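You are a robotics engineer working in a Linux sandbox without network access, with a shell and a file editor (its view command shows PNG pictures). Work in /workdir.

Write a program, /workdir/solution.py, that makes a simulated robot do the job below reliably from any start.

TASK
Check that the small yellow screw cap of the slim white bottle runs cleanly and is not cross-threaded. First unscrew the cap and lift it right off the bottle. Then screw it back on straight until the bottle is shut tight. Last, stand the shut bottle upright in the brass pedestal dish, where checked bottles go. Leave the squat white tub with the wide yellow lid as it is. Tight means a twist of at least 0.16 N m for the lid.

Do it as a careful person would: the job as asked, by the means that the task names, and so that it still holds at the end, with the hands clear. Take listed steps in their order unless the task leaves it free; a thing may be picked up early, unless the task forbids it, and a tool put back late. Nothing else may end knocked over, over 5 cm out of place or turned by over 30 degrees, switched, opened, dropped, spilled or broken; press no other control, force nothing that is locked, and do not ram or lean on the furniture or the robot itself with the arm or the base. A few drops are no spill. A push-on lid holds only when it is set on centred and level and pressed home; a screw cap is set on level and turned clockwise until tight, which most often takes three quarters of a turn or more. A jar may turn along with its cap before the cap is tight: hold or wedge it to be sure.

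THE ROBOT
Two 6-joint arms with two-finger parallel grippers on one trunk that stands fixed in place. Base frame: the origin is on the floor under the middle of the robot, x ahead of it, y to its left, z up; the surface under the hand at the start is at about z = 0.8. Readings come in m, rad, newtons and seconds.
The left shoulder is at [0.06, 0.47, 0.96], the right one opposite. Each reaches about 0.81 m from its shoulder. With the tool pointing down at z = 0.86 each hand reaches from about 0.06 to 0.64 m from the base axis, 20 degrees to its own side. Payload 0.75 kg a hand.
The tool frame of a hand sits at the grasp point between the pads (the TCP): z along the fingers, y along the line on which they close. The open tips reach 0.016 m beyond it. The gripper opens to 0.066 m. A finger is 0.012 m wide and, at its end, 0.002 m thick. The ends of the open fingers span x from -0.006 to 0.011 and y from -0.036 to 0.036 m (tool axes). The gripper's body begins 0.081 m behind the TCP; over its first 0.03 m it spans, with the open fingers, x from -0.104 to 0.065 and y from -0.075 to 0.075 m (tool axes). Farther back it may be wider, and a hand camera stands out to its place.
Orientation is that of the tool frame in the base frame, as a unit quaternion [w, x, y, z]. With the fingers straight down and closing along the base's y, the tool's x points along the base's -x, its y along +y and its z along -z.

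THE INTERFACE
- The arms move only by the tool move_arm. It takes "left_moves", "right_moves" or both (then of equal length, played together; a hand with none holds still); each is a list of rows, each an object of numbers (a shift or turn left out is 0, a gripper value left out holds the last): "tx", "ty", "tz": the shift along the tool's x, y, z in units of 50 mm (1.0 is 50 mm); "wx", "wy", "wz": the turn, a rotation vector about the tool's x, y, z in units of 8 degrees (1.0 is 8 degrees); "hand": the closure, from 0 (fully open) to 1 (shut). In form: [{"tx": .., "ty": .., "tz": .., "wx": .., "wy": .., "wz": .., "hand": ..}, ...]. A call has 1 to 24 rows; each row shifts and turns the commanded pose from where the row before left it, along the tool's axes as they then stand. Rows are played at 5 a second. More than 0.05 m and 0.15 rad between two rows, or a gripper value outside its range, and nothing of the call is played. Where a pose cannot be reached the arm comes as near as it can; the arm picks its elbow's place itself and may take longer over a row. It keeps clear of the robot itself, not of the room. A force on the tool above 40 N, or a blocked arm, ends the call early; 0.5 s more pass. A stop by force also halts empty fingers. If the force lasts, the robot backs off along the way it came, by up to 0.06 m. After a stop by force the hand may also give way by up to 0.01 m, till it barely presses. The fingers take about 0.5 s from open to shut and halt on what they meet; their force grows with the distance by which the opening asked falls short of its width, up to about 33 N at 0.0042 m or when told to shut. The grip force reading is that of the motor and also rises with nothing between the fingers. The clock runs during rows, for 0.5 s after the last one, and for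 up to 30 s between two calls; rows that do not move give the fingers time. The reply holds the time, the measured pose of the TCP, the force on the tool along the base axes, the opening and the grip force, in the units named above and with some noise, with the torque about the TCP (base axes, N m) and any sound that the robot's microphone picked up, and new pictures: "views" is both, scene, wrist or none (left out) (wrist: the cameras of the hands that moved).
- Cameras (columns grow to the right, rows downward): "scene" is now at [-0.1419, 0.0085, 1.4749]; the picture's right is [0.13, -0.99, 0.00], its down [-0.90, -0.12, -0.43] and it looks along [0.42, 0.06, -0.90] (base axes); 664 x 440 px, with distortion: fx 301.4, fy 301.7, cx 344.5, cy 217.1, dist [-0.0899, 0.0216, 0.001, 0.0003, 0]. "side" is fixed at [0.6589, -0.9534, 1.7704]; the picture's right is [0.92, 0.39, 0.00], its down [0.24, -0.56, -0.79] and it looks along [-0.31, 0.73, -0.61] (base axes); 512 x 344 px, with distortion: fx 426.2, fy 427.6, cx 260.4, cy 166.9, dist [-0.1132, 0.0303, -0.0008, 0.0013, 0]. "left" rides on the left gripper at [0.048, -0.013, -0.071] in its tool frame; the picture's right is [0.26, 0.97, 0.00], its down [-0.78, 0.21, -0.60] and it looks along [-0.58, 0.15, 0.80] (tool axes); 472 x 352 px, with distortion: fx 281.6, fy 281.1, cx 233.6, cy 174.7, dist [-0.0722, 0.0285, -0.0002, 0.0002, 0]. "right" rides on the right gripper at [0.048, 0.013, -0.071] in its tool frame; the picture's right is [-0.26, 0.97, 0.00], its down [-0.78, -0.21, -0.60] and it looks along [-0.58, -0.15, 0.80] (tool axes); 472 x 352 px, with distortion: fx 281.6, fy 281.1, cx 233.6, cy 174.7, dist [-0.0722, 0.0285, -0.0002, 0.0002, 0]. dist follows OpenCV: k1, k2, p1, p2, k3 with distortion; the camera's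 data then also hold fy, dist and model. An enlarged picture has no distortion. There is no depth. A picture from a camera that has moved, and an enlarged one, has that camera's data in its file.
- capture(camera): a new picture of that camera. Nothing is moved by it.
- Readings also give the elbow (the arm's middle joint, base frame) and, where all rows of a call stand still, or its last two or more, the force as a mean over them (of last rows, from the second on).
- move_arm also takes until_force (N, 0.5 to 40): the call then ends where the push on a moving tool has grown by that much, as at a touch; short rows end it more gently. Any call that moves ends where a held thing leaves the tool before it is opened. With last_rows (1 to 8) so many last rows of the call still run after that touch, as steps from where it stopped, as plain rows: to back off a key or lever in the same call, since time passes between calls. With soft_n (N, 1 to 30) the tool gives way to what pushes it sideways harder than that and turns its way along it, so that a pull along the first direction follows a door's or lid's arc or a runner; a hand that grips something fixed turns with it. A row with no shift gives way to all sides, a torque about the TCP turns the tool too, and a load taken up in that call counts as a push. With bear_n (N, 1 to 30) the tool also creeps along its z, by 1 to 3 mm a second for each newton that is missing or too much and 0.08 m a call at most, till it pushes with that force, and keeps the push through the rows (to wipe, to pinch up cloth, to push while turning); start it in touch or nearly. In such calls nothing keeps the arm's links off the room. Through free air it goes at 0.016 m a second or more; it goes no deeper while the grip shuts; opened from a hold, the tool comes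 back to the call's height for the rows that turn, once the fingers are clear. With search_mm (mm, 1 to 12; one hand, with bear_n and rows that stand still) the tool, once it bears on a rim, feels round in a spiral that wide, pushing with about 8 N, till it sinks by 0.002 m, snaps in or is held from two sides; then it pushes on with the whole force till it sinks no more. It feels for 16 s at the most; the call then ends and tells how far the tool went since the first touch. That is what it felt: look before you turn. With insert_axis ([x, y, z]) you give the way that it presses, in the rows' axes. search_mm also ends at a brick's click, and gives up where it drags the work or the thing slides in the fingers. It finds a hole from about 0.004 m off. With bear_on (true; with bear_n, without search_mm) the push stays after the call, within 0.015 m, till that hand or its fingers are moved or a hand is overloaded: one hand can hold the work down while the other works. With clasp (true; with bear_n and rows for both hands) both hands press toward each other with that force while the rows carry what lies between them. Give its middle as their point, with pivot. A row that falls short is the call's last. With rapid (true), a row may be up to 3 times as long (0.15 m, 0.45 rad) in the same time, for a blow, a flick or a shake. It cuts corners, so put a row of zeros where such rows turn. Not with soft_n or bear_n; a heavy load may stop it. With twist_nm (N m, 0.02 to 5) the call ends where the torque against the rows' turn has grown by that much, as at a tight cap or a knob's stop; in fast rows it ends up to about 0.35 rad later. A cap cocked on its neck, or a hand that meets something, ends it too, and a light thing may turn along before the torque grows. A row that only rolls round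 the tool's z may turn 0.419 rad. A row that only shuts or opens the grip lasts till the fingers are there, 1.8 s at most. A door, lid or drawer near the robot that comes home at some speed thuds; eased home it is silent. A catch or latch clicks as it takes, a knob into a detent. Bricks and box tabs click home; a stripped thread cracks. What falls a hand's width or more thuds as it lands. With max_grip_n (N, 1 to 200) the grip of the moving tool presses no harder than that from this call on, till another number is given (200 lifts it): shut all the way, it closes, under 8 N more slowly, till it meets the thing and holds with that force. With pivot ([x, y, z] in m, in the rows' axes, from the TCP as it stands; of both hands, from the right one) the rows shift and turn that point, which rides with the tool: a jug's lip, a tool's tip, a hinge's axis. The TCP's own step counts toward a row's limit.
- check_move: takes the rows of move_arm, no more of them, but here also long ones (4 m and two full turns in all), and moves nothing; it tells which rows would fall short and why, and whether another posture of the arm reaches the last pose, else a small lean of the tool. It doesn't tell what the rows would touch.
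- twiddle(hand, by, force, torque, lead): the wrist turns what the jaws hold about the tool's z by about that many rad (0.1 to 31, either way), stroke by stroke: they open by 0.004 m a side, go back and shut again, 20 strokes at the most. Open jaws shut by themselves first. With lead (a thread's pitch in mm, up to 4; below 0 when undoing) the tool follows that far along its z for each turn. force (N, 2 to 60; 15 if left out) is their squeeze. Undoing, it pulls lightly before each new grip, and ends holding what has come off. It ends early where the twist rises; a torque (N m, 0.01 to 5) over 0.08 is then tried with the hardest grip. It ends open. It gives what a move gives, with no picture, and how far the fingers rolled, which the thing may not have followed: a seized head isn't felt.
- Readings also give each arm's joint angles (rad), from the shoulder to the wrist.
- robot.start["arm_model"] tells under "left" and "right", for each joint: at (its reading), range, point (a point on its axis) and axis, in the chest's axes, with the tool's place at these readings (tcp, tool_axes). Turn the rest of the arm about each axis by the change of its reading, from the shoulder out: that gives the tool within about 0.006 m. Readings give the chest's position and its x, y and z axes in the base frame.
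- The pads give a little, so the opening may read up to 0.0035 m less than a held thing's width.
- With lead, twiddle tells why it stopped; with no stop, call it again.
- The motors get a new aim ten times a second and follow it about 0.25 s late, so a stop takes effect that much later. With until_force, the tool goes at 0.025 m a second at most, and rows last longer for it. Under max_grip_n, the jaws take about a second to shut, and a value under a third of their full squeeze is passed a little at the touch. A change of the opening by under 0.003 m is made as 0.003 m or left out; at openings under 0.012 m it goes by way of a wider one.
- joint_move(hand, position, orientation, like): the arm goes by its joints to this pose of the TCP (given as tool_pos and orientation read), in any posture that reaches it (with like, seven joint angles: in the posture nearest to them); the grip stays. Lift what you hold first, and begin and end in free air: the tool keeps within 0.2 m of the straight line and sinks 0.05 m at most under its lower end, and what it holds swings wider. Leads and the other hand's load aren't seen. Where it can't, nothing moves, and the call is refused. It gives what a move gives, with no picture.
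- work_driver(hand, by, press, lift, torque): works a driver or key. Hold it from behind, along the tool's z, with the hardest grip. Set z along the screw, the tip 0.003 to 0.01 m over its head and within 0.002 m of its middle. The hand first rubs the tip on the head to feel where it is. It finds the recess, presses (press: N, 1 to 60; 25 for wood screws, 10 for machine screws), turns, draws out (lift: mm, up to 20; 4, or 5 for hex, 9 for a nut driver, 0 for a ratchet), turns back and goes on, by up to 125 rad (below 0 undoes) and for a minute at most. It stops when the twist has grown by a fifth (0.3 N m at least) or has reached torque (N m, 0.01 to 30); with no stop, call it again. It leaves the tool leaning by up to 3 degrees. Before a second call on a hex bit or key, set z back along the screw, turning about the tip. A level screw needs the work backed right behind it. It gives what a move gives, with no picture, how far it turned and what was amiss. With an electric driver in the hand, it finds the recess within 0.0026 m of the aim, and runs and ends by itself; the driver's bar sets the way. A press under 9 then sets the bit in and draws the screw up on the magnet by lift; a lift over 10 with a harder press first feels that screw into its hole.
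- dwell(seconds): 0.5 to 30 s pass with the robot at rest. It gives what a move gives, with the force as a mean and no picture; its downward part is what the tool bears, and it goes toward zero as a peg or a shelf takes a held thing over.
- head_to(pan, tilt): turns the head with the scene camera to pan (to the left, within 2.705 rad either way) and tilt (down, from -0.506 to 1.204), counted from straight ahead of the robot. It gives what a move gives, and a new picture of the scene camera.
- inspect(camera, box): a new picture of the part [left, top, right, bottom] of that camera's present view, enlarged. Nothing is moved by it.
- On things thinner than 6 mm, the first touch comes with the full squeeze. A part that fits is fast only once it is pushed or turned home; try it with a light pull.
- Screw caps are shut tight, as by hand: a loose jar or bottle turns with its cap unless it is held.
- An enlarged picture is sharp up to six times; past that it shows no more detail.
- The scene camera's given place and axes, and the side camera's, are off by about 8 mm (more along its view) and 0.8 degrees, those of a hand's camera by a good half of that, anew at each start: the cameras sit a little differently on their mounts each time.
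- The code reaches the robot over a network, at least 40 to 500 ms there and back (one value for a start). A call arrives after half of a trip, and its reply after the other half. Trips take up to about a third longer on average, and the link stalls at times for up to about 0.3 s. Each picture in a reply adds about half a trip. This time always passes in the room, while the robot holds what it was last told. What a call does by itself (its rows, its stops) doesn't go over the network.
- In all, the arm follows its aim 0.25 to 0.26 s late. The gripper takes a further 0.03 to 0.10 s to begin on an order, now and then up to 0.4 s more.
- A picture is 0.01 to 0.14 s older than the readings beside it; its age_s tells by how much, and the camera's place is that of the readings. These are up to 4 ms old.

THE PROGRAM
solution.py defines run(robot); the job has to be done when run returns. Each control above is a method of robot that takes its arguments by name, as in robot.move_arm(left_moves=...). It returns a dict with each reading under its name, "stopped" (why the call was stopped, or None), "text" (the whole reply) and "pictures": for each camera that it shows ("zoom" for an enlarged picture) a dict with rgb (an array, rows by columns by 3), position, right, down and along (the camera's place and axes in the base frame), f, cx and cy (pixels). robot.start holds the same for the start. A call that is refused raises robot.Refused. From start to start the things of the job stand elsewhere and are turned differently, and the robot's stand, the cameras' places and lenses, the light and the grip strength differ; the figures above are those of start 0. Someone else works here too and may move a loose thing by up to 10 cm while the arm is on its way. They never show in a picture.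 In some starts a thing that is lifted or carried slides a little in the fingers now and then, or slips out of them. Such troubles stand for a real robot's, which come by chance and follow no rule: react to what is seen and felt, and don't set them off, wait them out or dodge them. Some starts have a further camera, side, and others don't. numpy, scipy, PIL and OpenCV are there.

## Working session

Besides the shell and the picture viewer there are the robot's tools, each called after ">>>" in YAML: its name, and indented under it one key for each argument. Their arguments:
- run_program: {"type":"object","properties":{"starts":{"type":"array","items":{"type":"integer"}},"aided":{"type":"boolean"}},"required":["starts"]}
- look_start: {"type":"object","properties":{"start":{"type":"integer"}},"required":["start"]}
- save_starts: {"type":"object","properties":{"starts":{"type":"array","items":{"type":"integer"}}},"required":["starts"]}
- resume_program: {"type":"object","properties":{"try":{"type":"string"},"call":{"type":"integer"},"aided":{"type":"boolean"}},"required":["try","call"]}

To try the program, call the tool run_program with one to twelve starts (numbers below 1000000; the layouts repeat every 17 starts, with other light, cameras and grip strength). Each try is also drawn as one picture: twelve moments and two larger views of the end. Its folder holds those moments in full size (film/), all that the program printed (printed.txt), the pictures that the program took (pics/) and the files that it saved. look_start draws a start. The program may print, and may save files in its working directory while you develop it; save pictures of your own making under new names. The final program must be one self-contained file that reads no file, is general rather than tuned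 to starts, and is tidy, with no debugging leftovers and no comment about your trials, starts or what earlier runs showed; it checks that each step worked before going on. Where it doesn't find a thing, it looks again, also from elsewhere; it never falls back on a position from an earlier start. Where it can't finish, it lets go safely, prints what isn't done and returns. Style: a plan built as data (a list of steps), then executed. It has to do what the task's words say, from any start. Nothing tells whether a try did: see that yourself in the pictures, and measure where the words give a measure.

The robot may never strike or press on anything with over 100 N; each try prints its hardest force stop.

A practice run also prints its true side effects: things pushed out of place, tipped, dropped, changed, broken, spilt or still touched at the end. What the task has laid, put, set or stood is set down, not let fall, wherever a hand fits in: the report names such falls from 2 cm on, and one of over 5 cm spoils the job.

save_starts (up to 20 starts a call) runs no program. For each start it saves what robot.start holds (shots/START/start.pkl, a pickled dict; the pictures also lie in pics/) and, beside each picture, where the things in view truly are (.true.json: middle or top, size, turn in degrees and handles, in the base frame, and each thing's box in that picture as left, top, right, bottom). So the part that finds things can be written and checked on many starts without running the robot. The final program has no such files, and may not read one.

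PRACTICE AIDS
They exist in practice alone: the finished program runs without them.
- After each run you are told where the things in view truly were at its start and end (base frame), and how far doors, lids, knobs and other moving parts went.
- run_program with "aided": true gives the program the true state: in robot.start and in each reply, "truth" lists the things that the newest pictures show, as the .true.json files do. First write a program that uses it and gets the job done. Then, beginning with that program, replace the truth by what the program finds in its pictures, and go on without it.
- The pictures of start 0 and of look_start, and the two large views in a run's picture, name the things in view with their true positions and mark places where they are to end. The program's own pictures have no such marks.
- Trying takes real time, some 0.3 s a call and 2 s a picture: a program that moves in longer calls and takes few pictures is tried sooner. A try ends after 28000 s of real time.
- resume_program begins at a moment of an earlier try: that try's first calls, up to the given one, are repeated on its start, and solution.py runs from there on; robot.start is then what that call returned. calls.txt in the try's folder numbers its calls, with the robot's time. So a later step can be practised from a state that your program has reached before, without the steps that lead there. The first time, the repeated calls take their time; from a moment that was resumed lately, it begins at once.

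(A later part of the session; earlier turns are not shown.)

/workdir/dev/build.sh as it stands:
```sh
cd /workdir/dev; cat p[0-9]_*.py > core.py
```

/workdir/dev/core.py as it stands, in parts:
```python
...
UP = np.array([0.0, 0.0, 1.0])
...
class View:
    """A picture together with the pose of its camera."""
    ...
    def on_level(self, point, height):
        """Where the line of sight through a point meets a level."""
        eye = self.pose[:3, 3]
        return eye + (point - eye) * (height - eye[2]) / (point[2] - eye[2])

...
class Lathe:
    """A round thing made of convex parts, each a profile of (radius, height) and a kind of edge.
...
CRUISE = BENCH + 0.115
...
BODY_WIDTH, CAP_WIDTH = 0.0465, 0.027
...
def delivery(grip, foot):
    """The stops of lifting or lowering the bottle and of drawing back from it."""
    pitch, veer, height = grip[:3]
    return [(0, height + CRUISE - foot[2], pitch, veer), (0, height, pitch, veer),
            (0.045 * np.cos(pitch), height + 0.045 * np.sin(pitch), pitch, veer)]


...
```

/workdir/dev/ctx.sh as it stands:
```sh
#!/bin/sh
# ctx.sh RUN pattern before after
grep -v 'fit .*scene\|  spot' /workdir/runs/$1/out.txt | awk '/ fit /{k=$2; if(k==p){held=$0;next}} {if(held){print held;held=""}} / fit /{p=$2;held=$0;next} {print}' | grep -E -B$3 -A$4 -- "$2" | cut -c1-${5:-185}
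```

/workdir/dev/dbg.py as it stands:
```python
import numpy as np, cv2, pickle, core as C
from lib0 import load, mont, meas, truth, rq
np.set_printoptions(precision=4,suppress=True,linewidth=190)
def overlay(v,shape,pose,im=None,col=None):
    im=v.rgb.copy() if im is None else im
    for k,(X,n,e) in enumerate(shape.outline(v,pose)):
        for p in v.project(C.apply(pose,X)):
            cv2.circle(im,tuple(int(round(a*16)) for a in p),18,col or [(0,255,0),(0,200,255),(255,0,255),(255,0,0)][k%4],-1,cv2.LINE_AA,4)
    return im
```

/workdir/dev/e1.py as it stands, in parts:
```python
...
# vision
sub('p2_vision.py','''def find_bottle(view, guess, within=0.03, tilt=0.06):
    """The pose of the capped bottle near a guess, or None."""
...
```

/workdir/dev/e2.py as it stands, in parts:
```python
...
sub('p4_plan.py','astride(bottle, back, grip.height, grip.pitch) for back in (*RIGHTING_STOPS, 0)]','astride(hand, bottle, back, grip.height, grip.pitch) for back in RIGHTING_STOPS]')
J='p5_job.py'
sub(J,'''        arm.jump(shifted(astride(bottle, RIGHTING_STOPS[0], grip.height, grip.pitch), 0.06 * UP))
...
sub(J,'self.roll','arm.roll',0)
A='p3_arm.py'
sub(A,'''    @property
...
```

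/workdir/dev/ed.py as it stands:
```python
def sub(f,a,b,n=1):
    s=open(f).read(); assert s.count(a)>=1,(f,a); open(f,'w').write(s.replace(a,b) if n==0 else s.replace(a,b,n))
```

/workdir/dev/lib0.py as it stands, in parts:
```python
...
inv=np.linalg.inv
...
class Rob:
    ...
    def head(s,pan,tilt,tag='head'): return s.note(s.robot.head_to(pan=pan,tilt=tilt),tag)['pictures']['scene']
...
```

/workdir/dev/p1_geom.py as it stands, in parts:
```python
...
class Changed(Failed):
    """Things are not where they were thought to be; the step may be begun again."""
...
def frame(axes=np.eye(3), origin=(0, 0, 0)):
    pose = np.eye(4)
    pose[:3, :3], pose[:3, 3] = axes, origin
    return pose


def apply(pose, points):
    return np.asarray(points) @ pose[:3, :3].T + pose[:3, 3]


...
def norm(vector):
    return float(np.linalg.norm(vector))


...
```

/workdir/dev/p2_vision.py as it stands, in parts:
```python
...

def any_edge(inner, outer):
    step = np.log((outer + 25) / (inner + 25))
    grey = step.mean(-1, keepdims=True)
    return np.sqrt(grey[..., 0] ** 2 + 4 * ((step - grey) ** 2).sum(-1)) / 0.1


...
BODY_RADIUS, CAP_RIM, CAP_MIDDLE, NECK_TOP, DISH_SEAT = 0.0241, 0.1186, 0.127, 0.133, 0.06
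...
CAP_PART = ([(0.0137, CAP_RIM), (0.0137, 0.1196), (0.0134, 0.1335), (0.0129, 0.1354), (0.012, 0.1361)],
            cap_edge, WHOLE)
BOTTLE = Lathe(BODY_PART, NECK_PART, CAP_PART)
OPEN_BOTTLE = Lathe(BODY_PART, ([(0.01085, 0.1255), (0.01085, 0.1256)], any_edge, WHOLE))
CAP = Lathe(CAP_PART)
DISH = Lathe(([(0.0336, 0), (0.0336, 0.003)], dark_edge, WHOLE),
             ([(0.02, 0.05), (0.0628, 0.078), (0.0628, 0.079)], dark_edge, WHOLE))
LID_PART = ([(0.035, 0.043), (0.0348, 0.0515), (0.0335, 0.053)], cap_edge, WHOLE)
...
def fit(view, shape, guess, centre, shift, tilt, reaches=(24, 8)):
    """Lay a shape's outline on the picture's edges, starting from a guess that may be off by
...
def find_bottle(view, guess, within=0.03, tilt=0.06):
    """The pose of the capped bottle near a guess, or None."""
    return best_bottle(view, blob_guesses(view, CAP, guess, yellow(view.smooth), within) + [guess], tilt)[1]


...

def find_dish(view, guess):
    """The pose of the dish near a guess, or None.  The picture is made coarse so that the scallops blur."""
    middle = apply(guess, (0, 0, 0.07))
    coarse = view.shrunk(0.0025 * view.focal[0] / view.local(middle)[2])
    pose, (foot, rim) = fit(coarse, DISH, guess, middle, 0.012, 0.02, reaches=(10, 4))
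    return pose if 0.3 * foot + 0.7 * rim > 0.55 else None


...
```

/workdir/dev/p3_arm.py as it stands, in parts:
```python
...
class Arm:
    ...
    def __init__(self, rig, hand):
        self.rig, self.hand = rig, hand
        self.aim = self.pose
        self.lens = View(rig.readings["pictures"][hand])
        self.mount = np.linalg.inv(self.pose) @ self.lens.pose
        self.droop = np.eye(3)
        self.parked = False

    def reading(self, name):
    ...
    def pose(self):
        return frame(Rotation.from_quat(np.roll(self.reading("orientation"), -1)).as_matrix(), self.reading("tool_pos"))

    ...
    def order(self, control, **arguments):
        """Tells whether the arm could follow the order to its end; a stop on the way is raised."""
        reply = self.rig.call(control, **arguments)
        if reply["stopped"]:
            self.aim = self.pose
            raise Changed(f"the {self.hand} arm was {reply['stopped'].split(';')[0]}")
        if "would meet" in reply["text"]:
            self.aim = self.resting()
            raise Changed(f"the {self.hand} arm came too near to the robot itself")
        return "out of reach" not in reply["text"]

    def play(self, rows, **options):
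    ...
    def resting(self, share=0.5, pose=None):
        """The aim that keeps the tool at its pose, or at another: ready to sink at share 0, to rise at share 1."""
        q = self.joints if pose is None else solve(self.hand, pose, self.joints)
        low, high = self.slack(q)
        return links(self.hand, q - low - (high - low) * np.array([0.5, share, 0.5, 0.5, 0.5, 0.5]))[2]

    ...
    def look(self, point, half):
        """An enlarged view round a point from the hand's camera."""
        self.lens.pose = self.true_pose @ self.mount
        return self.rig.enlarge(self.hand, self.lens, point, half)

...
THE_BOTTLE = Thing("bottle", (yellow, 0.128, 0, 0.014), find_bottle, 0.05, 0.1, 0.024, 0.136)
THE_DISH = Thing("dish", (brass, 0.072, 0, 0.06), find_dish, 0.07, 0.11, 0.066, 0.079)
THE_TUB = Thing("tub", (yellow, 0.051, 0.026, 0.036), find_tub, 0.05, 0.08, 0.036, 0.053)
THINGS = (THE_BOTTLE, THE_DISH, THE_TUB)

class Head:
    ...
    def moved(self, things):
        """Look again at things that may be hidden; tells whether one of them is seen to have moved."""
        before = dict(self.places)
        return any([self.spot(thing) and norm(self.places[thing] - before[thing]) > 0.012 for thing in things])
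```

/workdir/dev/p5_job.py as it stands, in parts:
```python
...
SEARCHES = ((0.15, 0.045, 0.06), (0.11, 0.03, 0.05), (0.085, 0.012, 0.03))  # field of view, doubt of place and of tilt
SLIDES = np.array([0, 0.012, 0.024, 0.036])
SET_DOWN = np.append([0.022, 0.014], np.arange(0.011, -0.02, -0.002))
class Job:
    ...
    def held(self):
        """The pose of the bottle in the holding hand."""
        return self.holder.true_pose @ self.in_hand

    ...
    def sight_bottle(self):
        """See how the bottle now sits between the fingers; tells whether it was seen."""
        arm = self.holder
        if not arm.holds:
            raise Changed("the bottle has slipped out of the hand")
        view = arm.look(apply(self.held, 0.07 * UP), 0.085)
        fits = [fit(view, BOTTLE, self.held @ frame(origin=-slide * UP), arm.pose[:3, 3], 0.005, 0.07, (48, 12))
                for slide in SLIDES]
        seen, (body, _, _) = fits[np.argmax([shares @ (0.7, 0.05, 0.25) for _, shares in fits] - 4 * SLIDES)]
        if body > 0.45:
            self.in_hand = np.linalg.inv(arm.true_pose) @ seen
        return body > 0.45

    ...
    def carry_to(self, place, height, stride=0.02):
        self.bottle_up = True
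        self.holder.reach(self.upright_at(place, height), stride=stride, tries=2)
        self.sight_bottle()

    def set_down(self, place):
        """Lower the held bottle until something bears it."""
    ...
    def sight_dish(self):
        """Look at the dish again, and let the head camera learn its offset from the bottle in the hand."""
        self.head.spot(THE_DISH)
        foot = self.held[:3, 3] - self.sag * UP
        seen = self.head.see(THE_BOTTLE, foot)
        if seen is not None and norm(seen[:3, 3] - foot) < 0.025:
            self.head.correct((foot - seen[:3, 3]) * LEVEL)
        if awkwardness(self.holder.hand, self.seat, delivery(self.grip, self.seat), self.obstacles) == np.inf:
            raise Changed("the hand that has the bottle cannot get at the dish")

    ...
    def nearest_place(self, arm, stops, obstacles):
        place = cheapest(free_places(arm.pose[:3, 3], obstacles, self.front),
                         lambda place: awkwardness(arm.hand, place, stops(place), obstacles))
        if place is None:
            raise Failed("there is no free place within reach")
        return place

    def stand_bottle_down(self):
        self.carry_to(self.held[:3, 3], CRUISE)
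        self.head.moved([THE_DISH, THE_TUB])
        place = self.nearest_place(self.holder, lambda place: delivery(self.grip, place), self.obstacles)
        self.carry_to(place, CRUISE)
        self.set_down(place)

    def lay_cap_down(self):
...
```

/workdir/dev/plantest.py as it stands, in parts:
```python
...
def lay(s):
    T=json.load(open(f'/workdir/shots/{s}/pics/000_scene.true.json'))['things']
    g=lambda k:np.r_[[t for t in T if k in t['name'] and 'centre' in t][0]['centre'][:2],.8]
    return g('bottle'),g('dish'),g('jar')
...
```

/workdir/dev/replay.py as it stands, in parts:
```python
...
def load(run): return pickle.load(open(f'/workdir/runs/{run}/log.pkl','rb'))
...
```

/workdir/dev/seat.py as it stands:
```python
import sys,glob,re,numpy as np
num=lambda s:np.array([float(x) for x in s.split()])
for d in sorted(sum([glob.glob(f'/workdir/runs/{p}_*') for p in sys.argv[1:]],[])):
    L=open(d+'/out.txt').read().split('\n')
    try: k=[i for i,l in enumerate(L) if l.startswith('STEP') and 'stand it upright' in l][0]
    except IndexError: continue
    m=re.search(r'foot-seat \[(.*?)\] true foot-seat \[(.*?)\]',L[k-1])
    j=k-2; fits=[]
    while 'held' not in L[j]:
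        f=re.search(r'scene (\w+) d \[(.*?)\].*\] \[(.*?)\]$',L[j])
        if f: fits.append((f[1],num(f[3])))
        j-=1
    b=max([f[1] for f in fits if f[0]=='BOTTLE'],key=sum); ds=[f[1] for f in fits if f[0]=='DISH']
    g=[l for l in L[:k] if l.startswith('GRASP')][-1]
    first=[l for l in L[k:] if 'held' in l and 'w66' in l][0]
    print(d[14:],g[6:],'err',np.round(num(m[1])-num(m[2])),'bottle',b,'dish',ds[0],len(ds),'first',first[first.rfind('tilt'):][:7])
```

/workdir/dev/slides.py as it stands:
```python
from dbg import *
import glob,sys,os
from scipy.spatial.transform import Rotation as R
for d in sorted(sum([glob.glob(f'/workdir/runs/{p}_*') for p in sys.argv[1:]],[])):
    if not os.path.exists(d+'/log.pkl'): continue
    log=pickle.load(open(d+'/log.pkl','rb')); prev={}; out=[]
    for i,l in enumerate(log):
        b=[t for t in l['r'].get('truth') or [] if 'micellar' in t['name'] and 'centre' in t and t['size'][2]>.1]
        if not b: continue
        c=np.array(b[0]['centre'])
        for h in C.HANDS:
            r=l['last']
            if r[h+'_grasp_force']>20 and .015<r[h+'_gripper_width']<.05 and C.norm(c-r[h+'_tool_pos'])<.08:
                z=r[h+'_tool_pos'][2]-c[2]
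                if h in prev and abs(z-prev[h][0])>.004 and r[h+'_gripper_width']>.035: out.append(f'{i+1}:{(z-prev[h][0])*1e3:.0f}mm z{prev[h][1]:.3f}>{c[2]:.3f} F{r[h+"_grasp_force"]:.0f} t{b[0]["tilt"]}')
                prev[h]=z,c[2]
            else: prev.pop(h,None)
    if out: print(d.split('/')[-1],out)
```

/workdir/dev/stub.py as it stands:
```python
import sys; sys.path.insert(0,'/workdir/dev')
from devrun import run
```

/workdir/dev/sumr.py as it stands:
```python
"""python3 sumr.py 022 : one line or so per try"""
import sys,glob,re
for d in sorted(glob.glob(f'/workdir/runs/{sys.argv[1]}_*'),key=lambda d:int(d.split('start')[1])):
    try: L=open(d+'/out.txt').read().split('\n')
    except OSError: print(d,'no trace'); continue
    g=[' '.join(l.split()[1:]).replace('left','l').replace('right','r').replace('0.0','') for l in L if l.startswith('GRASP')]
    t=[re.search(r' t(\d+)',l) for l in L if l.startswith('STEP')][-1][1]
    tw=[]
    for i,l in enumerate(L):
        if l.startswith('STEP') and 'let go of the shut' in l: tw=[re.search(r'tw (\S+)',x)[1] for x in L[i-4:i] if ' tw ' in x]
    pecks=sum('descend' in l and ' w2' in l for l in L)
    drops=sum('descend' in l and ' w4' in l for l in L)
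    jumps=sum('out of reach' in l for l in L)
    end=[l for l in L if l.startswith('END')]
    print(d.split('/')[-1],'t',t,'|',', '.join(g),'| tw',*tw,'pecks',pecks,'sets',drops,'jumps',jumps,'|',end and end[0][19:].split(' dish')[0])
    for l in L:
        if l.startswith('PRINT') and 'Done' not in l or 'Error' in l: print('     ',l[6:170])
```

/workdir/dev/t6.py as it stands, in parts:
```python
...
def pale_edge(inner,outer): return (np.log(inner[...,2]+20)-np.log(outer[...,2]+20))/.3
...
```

```bash
cd /workdir/dev; cat > t8.py <<'E'
from plantest import *
import glob,re,os
if not os.path.exists('/tmp/c2.pkl'):
    cs=[];seen=set()
    for d in sorted(glob.glob('/workdir/runs/0[12][0-9]_*'))[::-1]:
        s=int(d.split('start')[1])
        if s in seen or not os.path.exists(d+'/log.pkl') or int(d[14:17])<18: continue
        log=pickle.load(open(d+'/log.pkl','rb'))[:30]
        f=lambda n,ok:[l for l in log if l['kw'].get('camera')=='scene' and any(x[0]==n and ok(x[4]) for x in l.get('fits',[]))]
        lb,ld=f('BOTTLE',lambda s:s[0]>.6 and s[2]>.6),f('DISH',lambda s:s@[.3,.7]>.55)
        if lb and ld: seen.add(s); cs.append((s,[(l['r']['pictures']['zoom'],l['fits'][-1][1],l['fits'][-1][2]) for l in (lb[0],ld[0])]))
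    pickle.dump(cs,open('/tmp/c2.pkl','wb'))
cs=pickle.load(open('/tmp/c2.pkl','rb'))
def see(v,guess,find,face):
    s=find(v,guess)
    if s is None: return np.full(3,np.nan)
    f=C.apply(s,face*C.UP); return s[:3,3]+v.on_level(f,f[2]+.8-s[2,3])-f
B={s:see(C.View(*x[0][:2]),x[0][2],C.find_bottle,.05)-lay(s%17)[0] for s,x in cs}
for lo,hi,r in ((.078,.079,.0628),(.075,.076,.0628),(.074,.076,.062),(.073,.075,.0628)):
    C.DISH=C.Lathe(([(0.0336,0),(0.0336,0.003)],C.dark_edge,C.WHOLE),([(0.02,0.05),(r,lo),(r,hi)],C.dark_edge,C.WHOLE))
    E=np.array([see(C.View(*x[1][:2]),x[1][2],C.find_dish,.07)-lay(s%17)[1]-B[s] for s,x in cs])[:,:2]*1e3
    print(lo,hi,r,len(E),np.isnan(E[:,0]).sum(),np.nanmedian(E,0).round(1),np.nanstd(E,0).round(1))
E
python3 t8.py
```

```text
0.078 0.079 0.0628 28 0 [-1.5 -0.1] [3.7 2.9]
0.075 0.076 0.0628 28 0 [-0.5  0.5] [3.9 2.9]
0.074 0.076 0.062 28 0 [-0.1  0.8] [3.8 3. ]
0.073 0.075 0.0628 28 0 [-0.2  0.7] [3.9 3. ]
```

```bash
cd /workdir/dev; cat > e3.py <<'E'
from ed import sub
V='p2_vision.py'; A='p3_arm.py'; J='p5_job.py'
sub(V,'(0.0628, 0.078), (0.0628, 0.079)','(0.0625, 0.0745), (0.0625, 0.076)')
sub(V,'''def any_edge(''','''def pale_edge(inner, outer):
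    return np.log((inner[..., 2] + 20) / (outer[..., 2] + 20)) / 0.3


def any_edge(''')
sub(V,'''CAP = Lathe(CAP_PART)''','''FOOT = Lathe(([(0.0218, 0), (BODY_RADIUS, 0.0035), (BODY_RADIUS, 0.032)], pale_edge, (-1, 0.03)))
CAP = Lathe(CAP_PART)''')
sub(V,'''def find_dish(''','''def find_carried(view, guess):
    """The pose of the bottle near a guess, if need be from its foot alone, which the hand leaves in sight; or None."""
    pose, (share,) = fit(view, FOOT, guess, guess[:3, 3], 0.008, 0.01, reaches=(30, 8))
    return pose if share > 0.5 else find_bottle(view, guess)


def find_dish(''')
sub(A,'''THINGS = (''','''THE_LOAD = THE_BOTTLE._replace(find=find_carried, face=0.01)
THINGS = (''')
sub(A,'''            self.aim = self.pose
            raise Changed(f"the {self.hand} arm was {reply['stopped'].split(';')[0]}")
        if "would meet" in reply["text"]:
            self.aim = self.resting()
            raise Changed(f"the {self.hand} arm came too near to the robot itself")
''','''            self.aim = self.resting()
            why = reply["stopped"] or "about to meet the robot itself"
            raise Changed(f"the {self.hand} arm was {why.split(';')[0]}")
''')
sub(A,'''        if reply["stopped"]:''','''        if reply["stopped"] or "would meet" in reply["text"]:''')
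sub(J,'seen = self.head.see(THE_BOTTLE, foot)','seen = self.head.see(THE_LOAD, foot)')
sub(J,'''        """See how the bottle now sits between the fingers; tells whether it was seen."""''','''        """See how the bottle now sits between the fingers, where it may have slid; tells whether it was seen."""''')
sub(J,'''        view = arm.look(apply(self.held, 0.07 * UP), 0.085)
        fits = [fit(view, BOTTLE, self.held @ frame(origin=-slide * UP), arm.pose[:3, 3], 0.005, 0.07, (48, 12))
''','''        way = -UP
        if arm.width < BODY_WIDTH - 0.006:
            self.in_hand, way = self.in_hand @ frame(origin=(np.linalg.inv(self.in_hand)[2, 3] - CAP_MIDDLE) * UP), UP
        view = arm.look(apply(self.held, 0.07 * UP), 0.085)
        fits = [fit(view, BOTTLE, self.held @ frame(origin=slide * way), arm.pose[:3, 3], 0.005, 0.07, (48, 12))
''')
sub(J,'''        self.carry_to(self.held[:3, 3], CRUISE)
        self.head.moved([THE_DISH, THE_TUB])
        place = self.nearest_place(self.holder, lambda place: delivery(self.grip, place), self.obstacles)
        self.carry_to(place, CRUISE)
        self.set_down(place)
''','''        """Stand the held bottle where it was taken from if it is still over that place, else on a free one."""
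        self.sight_bottle()
        place = self.bottle
        if norm((self.held[:3, 3] - place)[:2]) > 0.02:
            self.carry_to(self.held[:3, 3], CRUISE)
            self.head.moved([THE_DISH, THE_TUB])
            place = self.nearest_place(self.holder, lambda place: delivery(self.grip, place), self.obstacles)
            self.carry_to(place, CRUISE)
        self.set_down(place)
''')
E
python3 e3.py; sh build.sh; cat > ../solution.py <<'E'
import sys; sys.path.insert(0,'/workdir/dev')
import devrun, core as C
def run(robot): devrun.run(robot,prefix=('027_start37',175))
E
python3 - <<'E'
from dbg import *
log=load('027_start37')
print([ (i+1,l['call']) for i,l in enumerate(log)][170:178]); 
E
sed -n 173,177p ../runs/027_start37/calls.txt
```

```text
[(171, 'move_arm'), (172, 'move_arm'), (173, 'move_arm'), (174, 'inspect'), (175, 'move_arm'), (176, 'move_arm'), (177, 'move_arm'), (178, 'inspect')]
173 229.0 s move_arm
174 229.2 s inspect
175 232.7 s move_arm
176 234.8 s move_arm
177 236.5 s move_arm
```

>>> resume_program:
  try: "027_start37"
  call: 175
  aided: true

```text
start 37: the program ran to its end; ended at 403 s after 133 calls; force stops 0; side effects: none; picture: runs/028_start37/film.png
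truly, at the start (base frame, m): micellar water bottle middle [0.443, -0.145, 0.866], turned -134.0 degrees; pedestal dish top [0.357, 0.209, 0.856], turned 89.0 degrees; lid middle [0.443, -0.145, 0.927], turned -134.0 degrees; lid middle [0.38, -0.262, 0.848], turned -90.0 degrees; pedestal dish middle [0.357, 0.209, 0.838], turned 89.0 degrees; body butter jar middle [0.38, -0.262, 0.825], turned -90.0 degrees; polish dauber middle [0.57, -0.18, 0.837], turned -90.0 degrees; polish lid middle [0.58, -0.09, 0.815], turned -90.0 degrees; polish tin middle [0.58, -0.09, 0.808], turned -90.0 degrees
truly, at the end (base frame, m): micellar water bottle middle [0.358, 0.209, 0.927], turned -116.0 degrees; pedestal dish top [0.357, 0.209, 0.856], turned 89.0 degrees; lid middle [0.36, 0.208, 0.988], turned 94.0 degrees; lid middle [0.38, -0.262, 0.848], turned -90.0 degrees; body butter jar middle [0.38, -0.262, 0.825], turned -90.0 degrees; pedestal dish middle [0.357, 0.209, 0.838], turned 89.0 degrees
truly, parts that move: third bench drawer slides from 0 (shut) to 340 (open) mm: -0 at the start, -0 to -0 on the way, -0 at the end; second bench drawer slides from 0 (shut) to 340 (open) mm: 0 at the start, 0 to 0 on the way, 0 at the end
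Could not pick the bottle up: the left arm was stopped in row 11 (left hand): the held thing left the tool. Tr
Could not pick the bottle up: the left arm was stopped in row 10 (left hand): the held thing left the tool. Tr
Done: the cap was off, is back on tight, and the bottle stands in the dish.
```

```bash
cd /workdir/dev; sh ctx.sh 028_start37 'held thing left' 0 16 170 | grep -v 'spot' | head -20
```

```text
   >> 175 move_arm ['stopped in row 11 (left hand): the held thing left the tool; the commanded pose is now the measured one']
PRINT Could not pick the bottle up: the left arm was stopped in row 11 (left hand): the held thing left the tool. Trying again.
   fit 176 left BOTTLE d [-1.9 -15.1 -1.7] at [440. -156.2 858.3] tilt [0.9 -0.4] [0.37 0.75 0.17]
 held True w26 [441.3 -133.5 836.1] tilt [-1.9 -1. ] grip at -114.9 true foot-seat [ 83.9 -351.1 -53.5] tilt 0 dish [357. 209. 838.]
177  reach [-0.3 -0.4 -0.1] l t237 p (448.4 -147.3 944.8) dp (-2.6 0.9 -9.1) q6 0.01 tw -0.13 w26.3 B (446 -148 867) y-132 t2 C (448 -148 928) y79 t2
   fit 178 left BOTTLE d [5.9 -3.5 0.7] at [462. -148.6 855.7] tilt [-10.5  2. ] [0.39 0.76 0.38]
 held False w26 [444.6 -143.1 817.8] tilt [-0.5 0.2] grip at -127.0 true foot-seat [ 86.8 -357.  -59.5] tilt 2 dish [357. 209. 838.]
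181  descend True [0.4 -1.7 17.6] l t242 p (449.1 -148.6 944.6) dp (1.1 -2.3 7.4) q6 0.03 tw -0.08 w26.3 B (446 -149 867) y-131 t3 C (449 -149 928) y79 t3
185  reach [-0.6 -0.5 -5.4] l t248 p (427.9 -116 969.9) dp (-0.1 -1.3 -37.8) q6 0.03 tw 0.03 w65.9 B (442 -148 866) y-132 t0 C (442 -148 927) y79 t0
187  parked l t252 p (304.5 500.4 1095.7) dp (4.5 0.4 -4.3) q6 -0.12 tw 0.06 w65.9 B (442 -148 866) y-132 t0 C (442 -148 927) y79 t0
STEP 187 look at the bench again t252
STEP 198 pick the bottle up t258
 place None
--
   >> 216 move_arm ['stopped in row 10 (left hand): the held thing left the tool; the commanded pose is now the measured one']
PRINT Could not pick the bottle up: the left arm was stopped in row 10 (left hand): the held thing left the tool. Trying again.
   fit 217 left BOTTLE d [3.1 -7.8 -2.1] at [446.9 -145.7 840.5] tilt [-4.2 -6.1] [0.42 0.5 0.26]
 held True w27 [442.3 -152.1 808.7] tilt [-0.9 2.3] grip at -124.9 true foot-seat [ 84. -357.  -50.5] tilt 1 dish [357. 209. 838.]
219  reach [-1.1 -0.3 -1.5] l t291 p (435.6 -142.3 953.2) dp (-2.7 0.7 -51.3) q6 -0.03 tw -0.03 w26.6 B (437 -145 896) y-134 t3 C (439 -147 957) y76 t3
   fit 220 left BOTTLE d [1. -5.1 -0.5] at [446.4 -147.9 862.2] tilt [-6.2 -3. ] [0.28 0.5 0.31]
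```

```bash
cd /workdir/dev; cat > e4.py <<'E'
from ed import sub
J='p5_job.py'
sub(J,'''        way = -UP
        if arm.width < BODY_WIDTH - 0.006:
            self.in_hand, way = self.in_hand @ frame(origin=(np.linalg.inv(self.in_hand)[2, 3] - CAP_MIDDLE) * UP), UP
''','''        by_body, height = arm.width > BODY_WIDTH - 0.006, np.linalg.inv(self.in_hand)[2, 3]
        if not by_body and height < 0.1:
            self.in_hand = self.in_hand @ frame(origin=(height - BY_THE_TOP) * UP)
''')
sub(J,'''frame(origin=slide * way), arm.pose[:3, 3], 0.005, 0.07, (48, 12))
                for slide in SLIDES]''','''frame(origin=slide * UP), arm.pose[:3, 3], 0.005, 0.07, (48, 12))
                for slide in (-SLIDES if by_body else SLIDES)]''')
sub(J,'SLIDES = np.array([0, 0.012, 0.024, 0.036])','SLIDES, BY_THE_TOP = np.array([0, 0.012, 0.024, 0.036]), 0.142')
E
python3 e4.py; sh build.sh; cp stub.py ../solution.py
```

```text
(no output)
```

>>> run_program:
  starts: [20,25,26,31,32,33,34,41,44,54]
  aided: true

```text
start 20: the program ran to its end; ended at 355 s after 271 calls; force stops 0; side effects: nail remover tipped; picture: runs/029_start20/film.png
truly, at the start (base frame, m): micellar water bottle middle [0.443, -0.145, 0.866], turned -134.0 degrees; pedestal dish top [0.357, 0.209, 0.856], turned 89.0 degrees; lid middle [0.443, -0.145, 0.927], turned -134.0 degrees; lid middle [0.38, -0.262, 0.848], turned -90.0 degrees; pedestal dish middle [0.357, 0.209, 0.838], turned 89.0 degrees; body butter jar middle [0.38, -0.262, 0.825], turned -90.0 degrees; polish dauber middle [0.57, -0.18, 0.837], turned -90.0 degrees; polish lid middle [0.58, -0.09, 0.815], turned -90.0 degrees; polish tin middle [0.58, -0.09, 0.808], turned -90.0 degrees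; third bench drawer middle [0.458, -0.113, 0.673], slid to -0.0 (shut 0.0, open 0.34); shoe brush middle [0.675, -0.15, 0.82], turned -85.0 degrees
truly, at the end (base frame, m): micellar water bottle middle [0.325, 0.234, 0.897], turned -121.0 degrees; pedestal dish top [0.358, 0.208, 0.856], turned 90.0 degrees; lid middle [0.277, 0.269, 0.913], turned 74.0 degrees; lid middle [0.38, -0.262, 0.848], turned -90.0 degrees; body butter jar middle [0.38, -0.262, 0.825], turned -90.0 degrees; pedestal dish middle [0.358, 0.208, 0.838], turned 90.0 degrees
truly, parts that move: third bench drawer slides from 0 (shut) to 340 (open) mm: -0 at the start, -0 to -0 on the way, -0 at the end; second bench drawer slides from 0 (shut) to 340 (open) mm: 0 at the start, 0 to 0 on the way, 0 at the end
Could not stand it upright in the dish: nothing bears the bottle where it should stand. Trying again.
Stopped: the bottle has fallen where no hand can get at it. Not done: look at the bench again; pick the bottle

start 25: the program ran to its end; ended at 394 s after 253 calls; force stops 0; side effects: none; picture: runs/029_start25/film.png
truly, at the start (base frame, m): micellar water bottle middle [0.429, -0.064, 0.866], turned -8.0 degrees; pedestal dish top [0.349, 0.208, 0.856], turned 51.0 degrees; pedestal dish middle [0.349, 0.208, 0.838], turned 51.0 degrees; lid middle [0.429, -0.064, 0.927], turned -8.0 degrees; lid middle [0.38, -0.208, 0.848], turned -90.0 degrees; body butter jar middle [0.38, -0.208, 0.825], turned -90.0 degrees; polish dauber middle [0.57, -0.18, 0.837], turned -90.0 degrees; polish lid middle [0.58, -0.09, 0.815], turned -90.0 degrees; polish tin middle [0.58, -0.09, 0.808], turned -90.0 degrees; second bench drawer middle [0.458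, 0.392, 0.673], slid to 0.0 (shut 0.0, open 0.34)
truly, at the end (base frame, m): micellar water bottle middle [0.349, 0.208, 0.927], turned 1.0 degrees; pedestal dish top [0.349, 0.208, 0.856], turned 51.0 degrees; lid middle [0.349, 0.208, 0.988], turned -132.0 degrees; pedestal dish middle [0.349, 0.208, 0.838], turned 51.0 degrees; lid middle [0.38, -0.208, 0.848], turned -90.0 degrees; body butter jar middle [0.38, -0.208, 0.825], turned -90.0 degrees
truly, parts that move: second bench drawer slides from 0 (shut) to 340 (open) mm: 0 at the start, 0 to 0 on the way, 0 at the end; third bench drawer slides from 0 (shut) to 340 (open) mm: -0 at the start, -0 to -0 on the way, -0 at the end
Done: the cap was off, is back on tight, and the bottle stands in the dish.

start 26: the program ran to its end; ended at 244 s after 200 calls; force stops 0; side effects: none; picture: runs/029_start26/film.png
truly, at the start (base frame, m): micellar water bottle middle [0.319, -0.052, 0.866], turned -36.0 degrees; pedestal dish top [0.298, 0.338, 0.856], turned 3.0 degrees; lid middle [0.319, -0.052, 0.927], turned -36.0 degrees; lid middle [0.33, -0.182, 0.848], turned -90.0 degrees; body butter jar middle [0.33, -0.182, 0.825], turned -90.0 degrees; pedestal dish middle [0.298, 0.338, 0.838], turned 3.0 degrees; polish lid middle [0.53, -0.09, 0.815], turned -90.0 degrees; polish dauber middle [0.52, -0.18, 0.837], turned -90.0 degrees; polish tin middle [0.53, -0.09, 0.808], turned -90.0 degrees; shoe brush middle [0.625, -0.15, 0.82], turned -85.0 degrees
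truly, at the end (base frame, m): micellar water bottle middle [0.298, 0.338, 0.927], turned -5.0 degrees; pedestal dish top [0.298, 0.338, 0.856], turned 3.0 degrees; lid middle [0.298, 0.338, 0.988], turned -137.0 degrees; pedestal dish middle [0.298, 0.338, 0.838], turned 3.0 degrees; lid middle [0.33, -0.182, 0.848], turned -90.0 degrees; body butter jar middle [0.33, -0.182, 0.825], turned -90.0 degrees; right yoke tassel cord middle [0.624, 0.461, 0.805]
Done: the cap was off, is back on tight, and the bottle stands in the dish.

start 31: the program ran to its end; ended at 436 s after 293 calls; force stops 0; side effects: none; picture: runs/029_start31/film.png
truly, at the start (base frame, m): micellar water bottle middle [0.286, -0.307, 0.866], turned -113.0 degrees; pedestal dish top [0.345, 0.128, 0.856], turned -74.0 degrees; lid middle [0.286, -0.307, 0.927], turned -113.0 degrees; lid middle [0.33, -0.409, 0.848], turned -90.0 degrees; body butter jar middle [0.33, -0.409, 0.825], turned -90.0 degrees; right yoke tassel cord middle [0.624, 0.561, 0.805]; pedestal dish middle [0.345, 0.128, 0.838], turned -74.0 degrees; right neck tassel cord middle [0.696, 0.585, 0.805]; left neck tassel cord middle [0.738, 0.575, 0.805]
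truly, at the end (base frame, m): micellar water bottle middle [0.346, 0.128, 0.927], turned -81.0 degrees; pedestal dish top [0.345, 0.129, 0.856], turned -74.0 degrees; lid middle [0.33, -0.409, 0.848], turned -90.0 degrees; body butter jar middle [0.33, -0.409, 0.825], turned -90.0 degrees; lid middle [0.347, 0.126, 0.988], turned 143.0 degrees; fourth bench drawer middle [0.408, -0.518, 0.673], slid to 0.0 (shut 0.0, open 0.34); lint roller middle [0.52, -0.73, 0.826], turned -90.0 degrees; right yoke tassel cord middle [0.624, 0.561, 0.805]; pedestal dish middle [0.345, 0.129, 0.838], turned -74.0 degrees
truly, parts that move: fourth bench drawer slides from 0 (shut) to 340 (open) mm: 0 at the start, 0 to 0 on the way, 0 at the end
Done: the cap was off, is back on tight, and the bottle stands in the dish.

start 32: the program ran to its end; ended at 307 s after 267 calls; force stops 0; side effects: none; picture: runs/029_start32/film.png
truly, at the start (base frame, m): micellar water bottle middle [0.393, -0.182, 0.866], turned 129.0 degrees; pedestal dish top [0.404, 0.118, 0.856], turned 155.0 degrees; lid middle [0.393, -0.182, 0.927], turned 129.0 degrees; pedestal dish middle [0.404, 0.118, 0.838], turned 155.0 degrees; lid middle [0.415, -0.36, 0.848], turned -90.0 degrees; body butter jar middle [0.415, -0.36, 0.825], turned -90.0 degrees; polish dauber middle [0.57, -0.18, 0.837], turned -90.0 degrees; polish lid middle [0.58, -0.09, 0.815], turned -90.0 degrees; polish tin middle [0.58, -0.09, 0.808], turned -90.0 degrees
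truly, at the end (base frame, m): micellar water bottle middle [0.404, 0.118, 0.927], turned 158.0 degrees; pedestal dish top [0.404, 0.118, 0.856], turned 154.0 degrees; lid middle [0.415, -0.36, 0.848], turned -90.0 degrees; body butter jar middle [0.415, -0.36, 0.825], turned -90.0 degrees; lid middle [0.404, 0.12, 0.988], turned 15.0 degrees
truly, parts that move: third bench drawer slides from 0 (shut) to 340 (open) mm: -0 at the start, -0 to -0 on the way, -0 at the end; second bench drawer slides from 0 (shut) to 340 (open) mm: 0 at the start, 0 to 0 on the way, 0 at the end
Could not pick the bottle up: the right arm was stopped in row 8 (right hand): the held thing left the tool. T
Done: the cap was off, is back on tight, and the bottle stands in the dish.

start 33: the program ran to its end; ended at 549 s after 376 calls; force stops 0; side effects: nail remover is still touched; picture: runs/029_start33/film.png
truly, at the start (base frame, m): micellar water bottle middle [0.382, -0.215, 0.866], turned -54.0 degrees; pedestal dish top [0.457, 0.112, 0.856], turned 0.0 degrees; lid middle [0.382, -0.215, 0.927], turned -54.0 degrees; pedestal dish middle [0.457, 0.112, 0.838], turned 0.0 degrees; lid middle [0.43, -0.419, 0.848], turned -90.0 degrees; body butter jar middle [0.43, -0.419, 0.825], turned -90.0 degrees; polish dauber middle [0.62, -0.18, 0.837], turned -90.0 degrees; polish lid middle [0.63, -0.09, 0.815], turned -90.0 degrees; polish tin middle [0.63, -0.09, 0.808], turned -90.0 degrees; third bench drawer middle [0.508, -0.113, 0.673], slid to -0.0 (shut 0.0, open 0.34); shoe brush middle [0.725, -0.15, 0.82], turned -85.0 degrees
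truly, at the end (base frame, m): micellar water bottle middle [0.386, -0.19, 0.867], turned -52.0 degrees; pedestal dish top [0.453, 0.111, 0.856], turned 3.0 degrees; lid middle [0.39, -0.189, 0.928], turned -176.0 degrees; lid middle [0.43, -0.419, 0.848], turned -90.0 degrees; body butter jar middle [0.43, -0.419, 0.825], turned -90.0 degrees; polish dauber middle [0.62, -0.18, 0.837], turned -90.0 degrees; third bench drawer middle [0.508, -0.113, 0.673], slid to -0.0 (shut 0.0, open 0.34); polish lid middle [0.63, -0.09, 0.815], turned -90.0 degrees; polish tin middle [0.63, -0.09, 0.808], turned -90.0 degrees; pedestal dish middle [0.453, 0.111, 0.838], turned 3.0 degrees; shoe brush middle [0.725, -0.15, 0.82], turned -85.0 degrees
truly, parts that move: third bench drawer slides from 0 (shut) to 340 (open) mm: -0 at the start, -0 to -0 on the way, -0 at the end; fourth bench drawer slides from 0 (shut) to 340 (open) mm: 0 at the start, 0 to 0 on the way, 0 at the end; second bench drawer slides from 0 (shut) to 340 (open) mm: 0 at the start, 0 to 0 on the way, 0 at the end
Could not stand it upright in the dish: nothing bears the bottle where it should stand. Trying again.
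Stopped: nothing bears the bottle where it should stand. Not done: look at the bench again; pick the bottle up
The hands are not clear: nothing bears the bottle where it should stand.

start 34: the program ran to its end; ended at 272 s after 233 calls; force stops 0; side effects: none; picture: runs/029_start34/film.png
truly, at the start (base frame, m): micellar water bottle middle [0.286, 0.172, 0.866], turned 171.0 degrees; pedestal dish top [0.262, 0.376, 0.856], turned 107.0 degrees; pedestal dish middle [0.262, 0.376, 0.838], turned 107.0 degrees; neck scarf middle [0.661, -0.451, 0.805], its own corners [[0.482, -0.262, 0.809], [0.478, -0.609, 0.805], [0.82, -0.625, 0.812], [0.825, -0.279, 0.805]], 100% lying open; lid middle [0.286, 0.172, 0.927], turned 171.0 degrees; fourth bench drawer middle [0.408, -0.568, 0.673], slid to 0.0 (shut 0.0, open 0.34); lid middle [0.33, -0.12, 0.848], turned -90.0 degrees; polish dauber middle [0.52, -0.13, 0.837], turned -90.0 degrees; body butter jar middle [0.33, -0.12, 0.825], turned -90.0 degrees; lint roller middle [0.52, -0.78, 0.826], turned -90.0 degrees; right yoke tassel cord middle [0.624, 0.511, 0.805]
truly, at the end (base frame, m): micellar water bottle middle [0.261, 0.375, 0.927], turned -163.0 degrees; pedestal dish top [0.262, 0.376, 0.856], turned 106.0 degrees; lid middle [0.26, 0.375, 0.988], turned 55.0 degrees; pedestal dish middle [0.262, 0.376, 0.838], turned 106.0 degrees; right yoke tassel cord middle [0.624, 0.511, 0.805]; fourth bench drawer middle [0.408, -0.568, 0.673], slid to 0.0 (shut 0.0, open 0.34)
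truly, parts that move: fourth bench drawer slides from 0 (shut) to 340 (open) mm: 0 at the start, 0 to 0 on the way, 0 at the end; second bench drawer slides from 0 (shut) to 340 (open) mm: 0 at the start, 0 to 0 on the way, 0 at the end; third bench drawer slides from 0 (shut) to 340 (open) mm: -0 at the start, -0 to -0 on the way, -0 at the end
Done: the cap was off, is back on tight, and the bottle stands in the dish.

start 41: the program ran to its end; ended at 318 s after 216 calls; force stops 0; side effects: none; picture: runs/029_start41/film.png
truly, at the start (base frame, m): micellar water bottle middle [0.352, 0.109, 0.866], turned 68.0 degrees; pedestal dish top [0.351, 0.379, 0.856], turned 94.0 degrees; pedestal dish middle [0.351, 0.379, 0.838], turned 94.0 degrees; lid middle [0.352, 0.109, 0.927], turned 68.0 degrees; fourth bench drawer middle [0.508, -0.568, 0.673], slid to 0.0 (shut 0.0, open 0.34); lid middle [0.43, -0.12, 0.848], turned -90.0 degrees; body butter jar middle [0.43, -0.12, 0.825], turned -90.0 degrees; second bench drawer middle [0.508, 0.442, 0.673], slid to 0.0 (shut 0.0, open 0.34); right yoke tassel cord middle [0.724, 0.511, 0.805]; neck scarf middle [0.761, -0.451, 0.805], its own corners [[0.582, -0.262, 0.809], [0.578, -0.609, 0.805], [0.92, -0.625, 0.812], [0.925, -0.279, 0.805]], 100% lying open
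truly, at the end (base frame, m): micellar water bottle middle [0.351, 0.379, 0.927], turned 104.0 degrees; pedestal dish top [0.352, 0.379, 0.856], turned 94.0 degrees; lid middle [0.351, 0.379, 0.988], turned -59.0 degrees; pedestal dish middle [0.352, 0.379, 0.838], turned 94.0 degrees
truly, parts that move: fourth bench drawer slides from 0 (shut) to 340 (open) mm: 0 at the start, 0 to 0 on the way, 0 at the end; second bench drawer slides from 0 (shut) to 340 (open) mm: 0 at the start, 0 to 0 on the way, 0 at the end; third bench drawer slides from 0 (shut) to 340 (open) mm: -0 at the start, -0 to -0 on the way, -0 at the end
Done: the cap was off, is back on tight, and the bottle stands in the dish.

start 44: the program ran to its end; ended at 302 s after 203 calls; force stops 0; side effects: none; picture: runs/029_start44/film.png
truly, at the start (base frame, m): micellar water bottle middle [0.38, -0.094, 0.866], turned 43.0 degrees; pedestal dish top [0.264, 0.086, 0.856], turned 161.0 degrees; pedestal dish middle [0.264, 0.086, 0.838], turned 161.0 degrees; lid middle [0.38, -0.094, 0.927], turned 43.0 degrees; lid middle [0.33, -0.209, 0.848], turned -90.0 degrees; body butter jar middle [0.33, -0.209, 0.825], turned -90.0 degrees; polish lid middle [0.53, -0.04, 0.815], turned -90.0 degrees; polish tin middle [0.53, -0.04, 0.808], turned -90.0 degrees; polish dauber middle [0.52, -0.13, 0.837], turned -90.0 degrees; shoe brush middle [0.625, -0.1, 0.82], turned -85.0 degrees
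truly, at the end (base frame, m): micellar water bottle middle [0.264, 0.086, 0.927], turned 68.0 degrees; pedestal dish top [0.264, 0.087, 0.856], turned 161.0 degrees; lid middle [0.33, -0.209, 0.848], turned -90.0 degrees; body butter jar middle [0.33, -0.209, 0.825], turned -90.0 degrees; lid middle [0.263, 0.085, 0.988], turned -75.0 degrees; right yoke tassel cord middle [0.624, 0.511, 0.805]; fourth bench drawer middle [0.408, -0.568, 0.673], slid to 0.0 (shut 0.0, open 0.34)
truly, parts that move: fourth bench drawer slides from 0 (shut) to 340 (open) mm: 0 at the start, 0 to 0 on the way, 0 at the end
Done: the cap was off, is back on tight, and the bottle stands in the dish.

start 54: the program ran to its end; ended at 423 s after 281 calls; force stops 0; side effects: none; picture: runs/029_start54/film.png
truly, at the start (base frame, m): micellar water bottle middle [0.443, -0.145, 0.866], turned -134.0 degrees; pedestal dish top [0.357, 0.209, 0.856], turned 89.0 degrees; lid middle [0.443, -0.145, 0.927], turned -134.0 degrees; lid middle [0.38, -0.262, 0.848], turned -90.0 degrees; pedestal dish middle [0.357, 0.209, 0.838], turned 89.0 degrees; body butter jar middle [0.38, -0.262, 0.825], turned -90.0 degrees; polish dauber middle [0.57, -0.18, 0.837], turned -90.0 degrees; polish lid middle [0.58, -0.09, 0.815], turned -90.0 degrees; polish tin middle [0.58, -0.09, 0.808], turned -90.0 degrees; shoe brush middle [0.675, -0.15, 0.82], turned -85.0 degrees; third bench drawer middle [0.458, -0.113, 0.673], slid to -0.0 (shut 0.0, open 0.34)
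truly, at the end (base frame, m): micellar water bottle middle [0.357, 0.209, 0.927], turned -119.0 degrees; pedestal dish top [0.357, 0.209, 0.856], turned 89.0 degrees; lid middle [0.356, 0.208, 0.988], turned 100.0 degrees; lid middle [0.38, -0.262, 0.848], turned -90.0 degrees; body butter jar middle [0.38, -0.262, 0.825], turned -90.0 degrees; pedestal dish middle [0.357, 0.209, 0.838], turned 89.0 degrees
truly, parts that move: third bench drawer slides from 0 (shut) to 340 (open) mm: -0 at the start, -0 to -0 on the way, -0 at the end; second bench drawer slides from 0 (shut) to 340 (open) mm: 0 at the start, 0 to 0 on the way, 0 at the end
Done: the cap was off, is back on tight, and the bottle stands in the dish.
```

```bash
cd /workdir/dev; python3 sumr.py 029; python3 slides.py 029; python3 seat.py 029 2>&1 | cut -c1-60,95-
```

```text
029_start20 t 350 | l 7 0 74, l 30 0 64 | tw 0.30 0.29 0.34 0.36 pecks 4 sets 1 jumps 0 | [18.9 -11.8 19.7] tilt 75
      Could not stand it upright in the dish: nothing bears the bottle where it should stand. Trying again.
      Stopped: the bottle has fallen where no hand can get at it. Not done: look at the bench again; pick the bottle up; bring it over the dish; stand it upright in the d
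029_start25 t 391 | l 45 0 64, l 7 0 74, l 60 0 64 | tw 0.27 0.27 0.34 0.36 pecks 1 sets 2 jumps 0 | [0. 0. 0.5] tilt 0
029_start26 t 242 | l 7 0 74, l 60 0 64 | tw 0.29 0.27 0.35 0.36 pecks 2 sets 1 jumps 0 | [0. 0. 0.5] tilt 0
029_start31 t 433 | r 60 -40 64, l 7 0 74, r 30 40 64 | tw 0.36 0.33 0.43 0.49 pecks 1 sets 3 jumps 0 | [-0.1 1.2 0.5] tilt 2
029_start32 t 305 | l 7 0 74, r 30 -40 64, r 30 -40 64 | tw 0.33 0.31 0.38 0.38 pecks 2 sets 1 jumps 0 | [0. -2.2 0.5] tilt 1
      Could not pick the bottle up: the right arm was stopped in row 8 (right hand): the held thing left the tool. Trying again.
029_start33 t 268 | l 7 0 74, r 30 0 64 | tw 0.29 0.30 0.36 0.40 pecks 1 sets 7 jumps 1 | [-71.4 -302.1 -59.3] tilt 4
      Could not stand it upright in the dish: nothing bears the bottle where it should stand. Trying again.
      Stopped: nothing bears the bottle where it should stand. Not done: look at the bench again; pick the bottle up; bring it over the dish; stand it upright in the dish
      The hands are not clear: nothing bears the bottle where it should stand.
029_start34 t 270 | r 7 0 74, l 60 0 64 | tw 0.21 0.29 0.33 0.36 pecks 1 sets 2 jumps 0 | [0.1 -1.  0.5] tilt 1
029_start41 t 315 | r 7 0 74, l 60 0 64 | tw 0.33 0.31 0.38 0.38 pecks 1 sets 1 jumps 1 | [-1.  0.  0.5] tilt 1
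029_start44 t 299 | l 7 -42 74, r 60 0 64 | tw 0.23 0.29 0.37 0.36 pecks 1 sets 1 jumps 0 | [1.1 0.1 0.5] tilt 1
029_start54 t 420 | l 7 0 74, l 30 0 64 | tw 0.28 0.26 0.33 0.34 pecks 6 sets 3 jumps 0 | [1.1 1.1 0.5] tilt 1
029_start20 ['220:33mm z0.927>0.924 F32 t25']
029_start25 ['40:24mm z0.867>0.950 F32 t1', '48:5mm z0.980>0.887 F32 t2', '222:7mm z0.987>0.976 F32 t0']
029_start31 ['221:-4mm z0.866>0.983 F32 t0']
029_start34 ['178:5mm z0.867>0.975 F31 t1']
Traceback (most recent call last):
  File "/workdir/dev/seat.py", line 13, in <module>
    b=max([f[1] for f in fits if f[0]=='BOTTLE'],key=sum); dSH']
ValueError: max() iterable argument is empty
```

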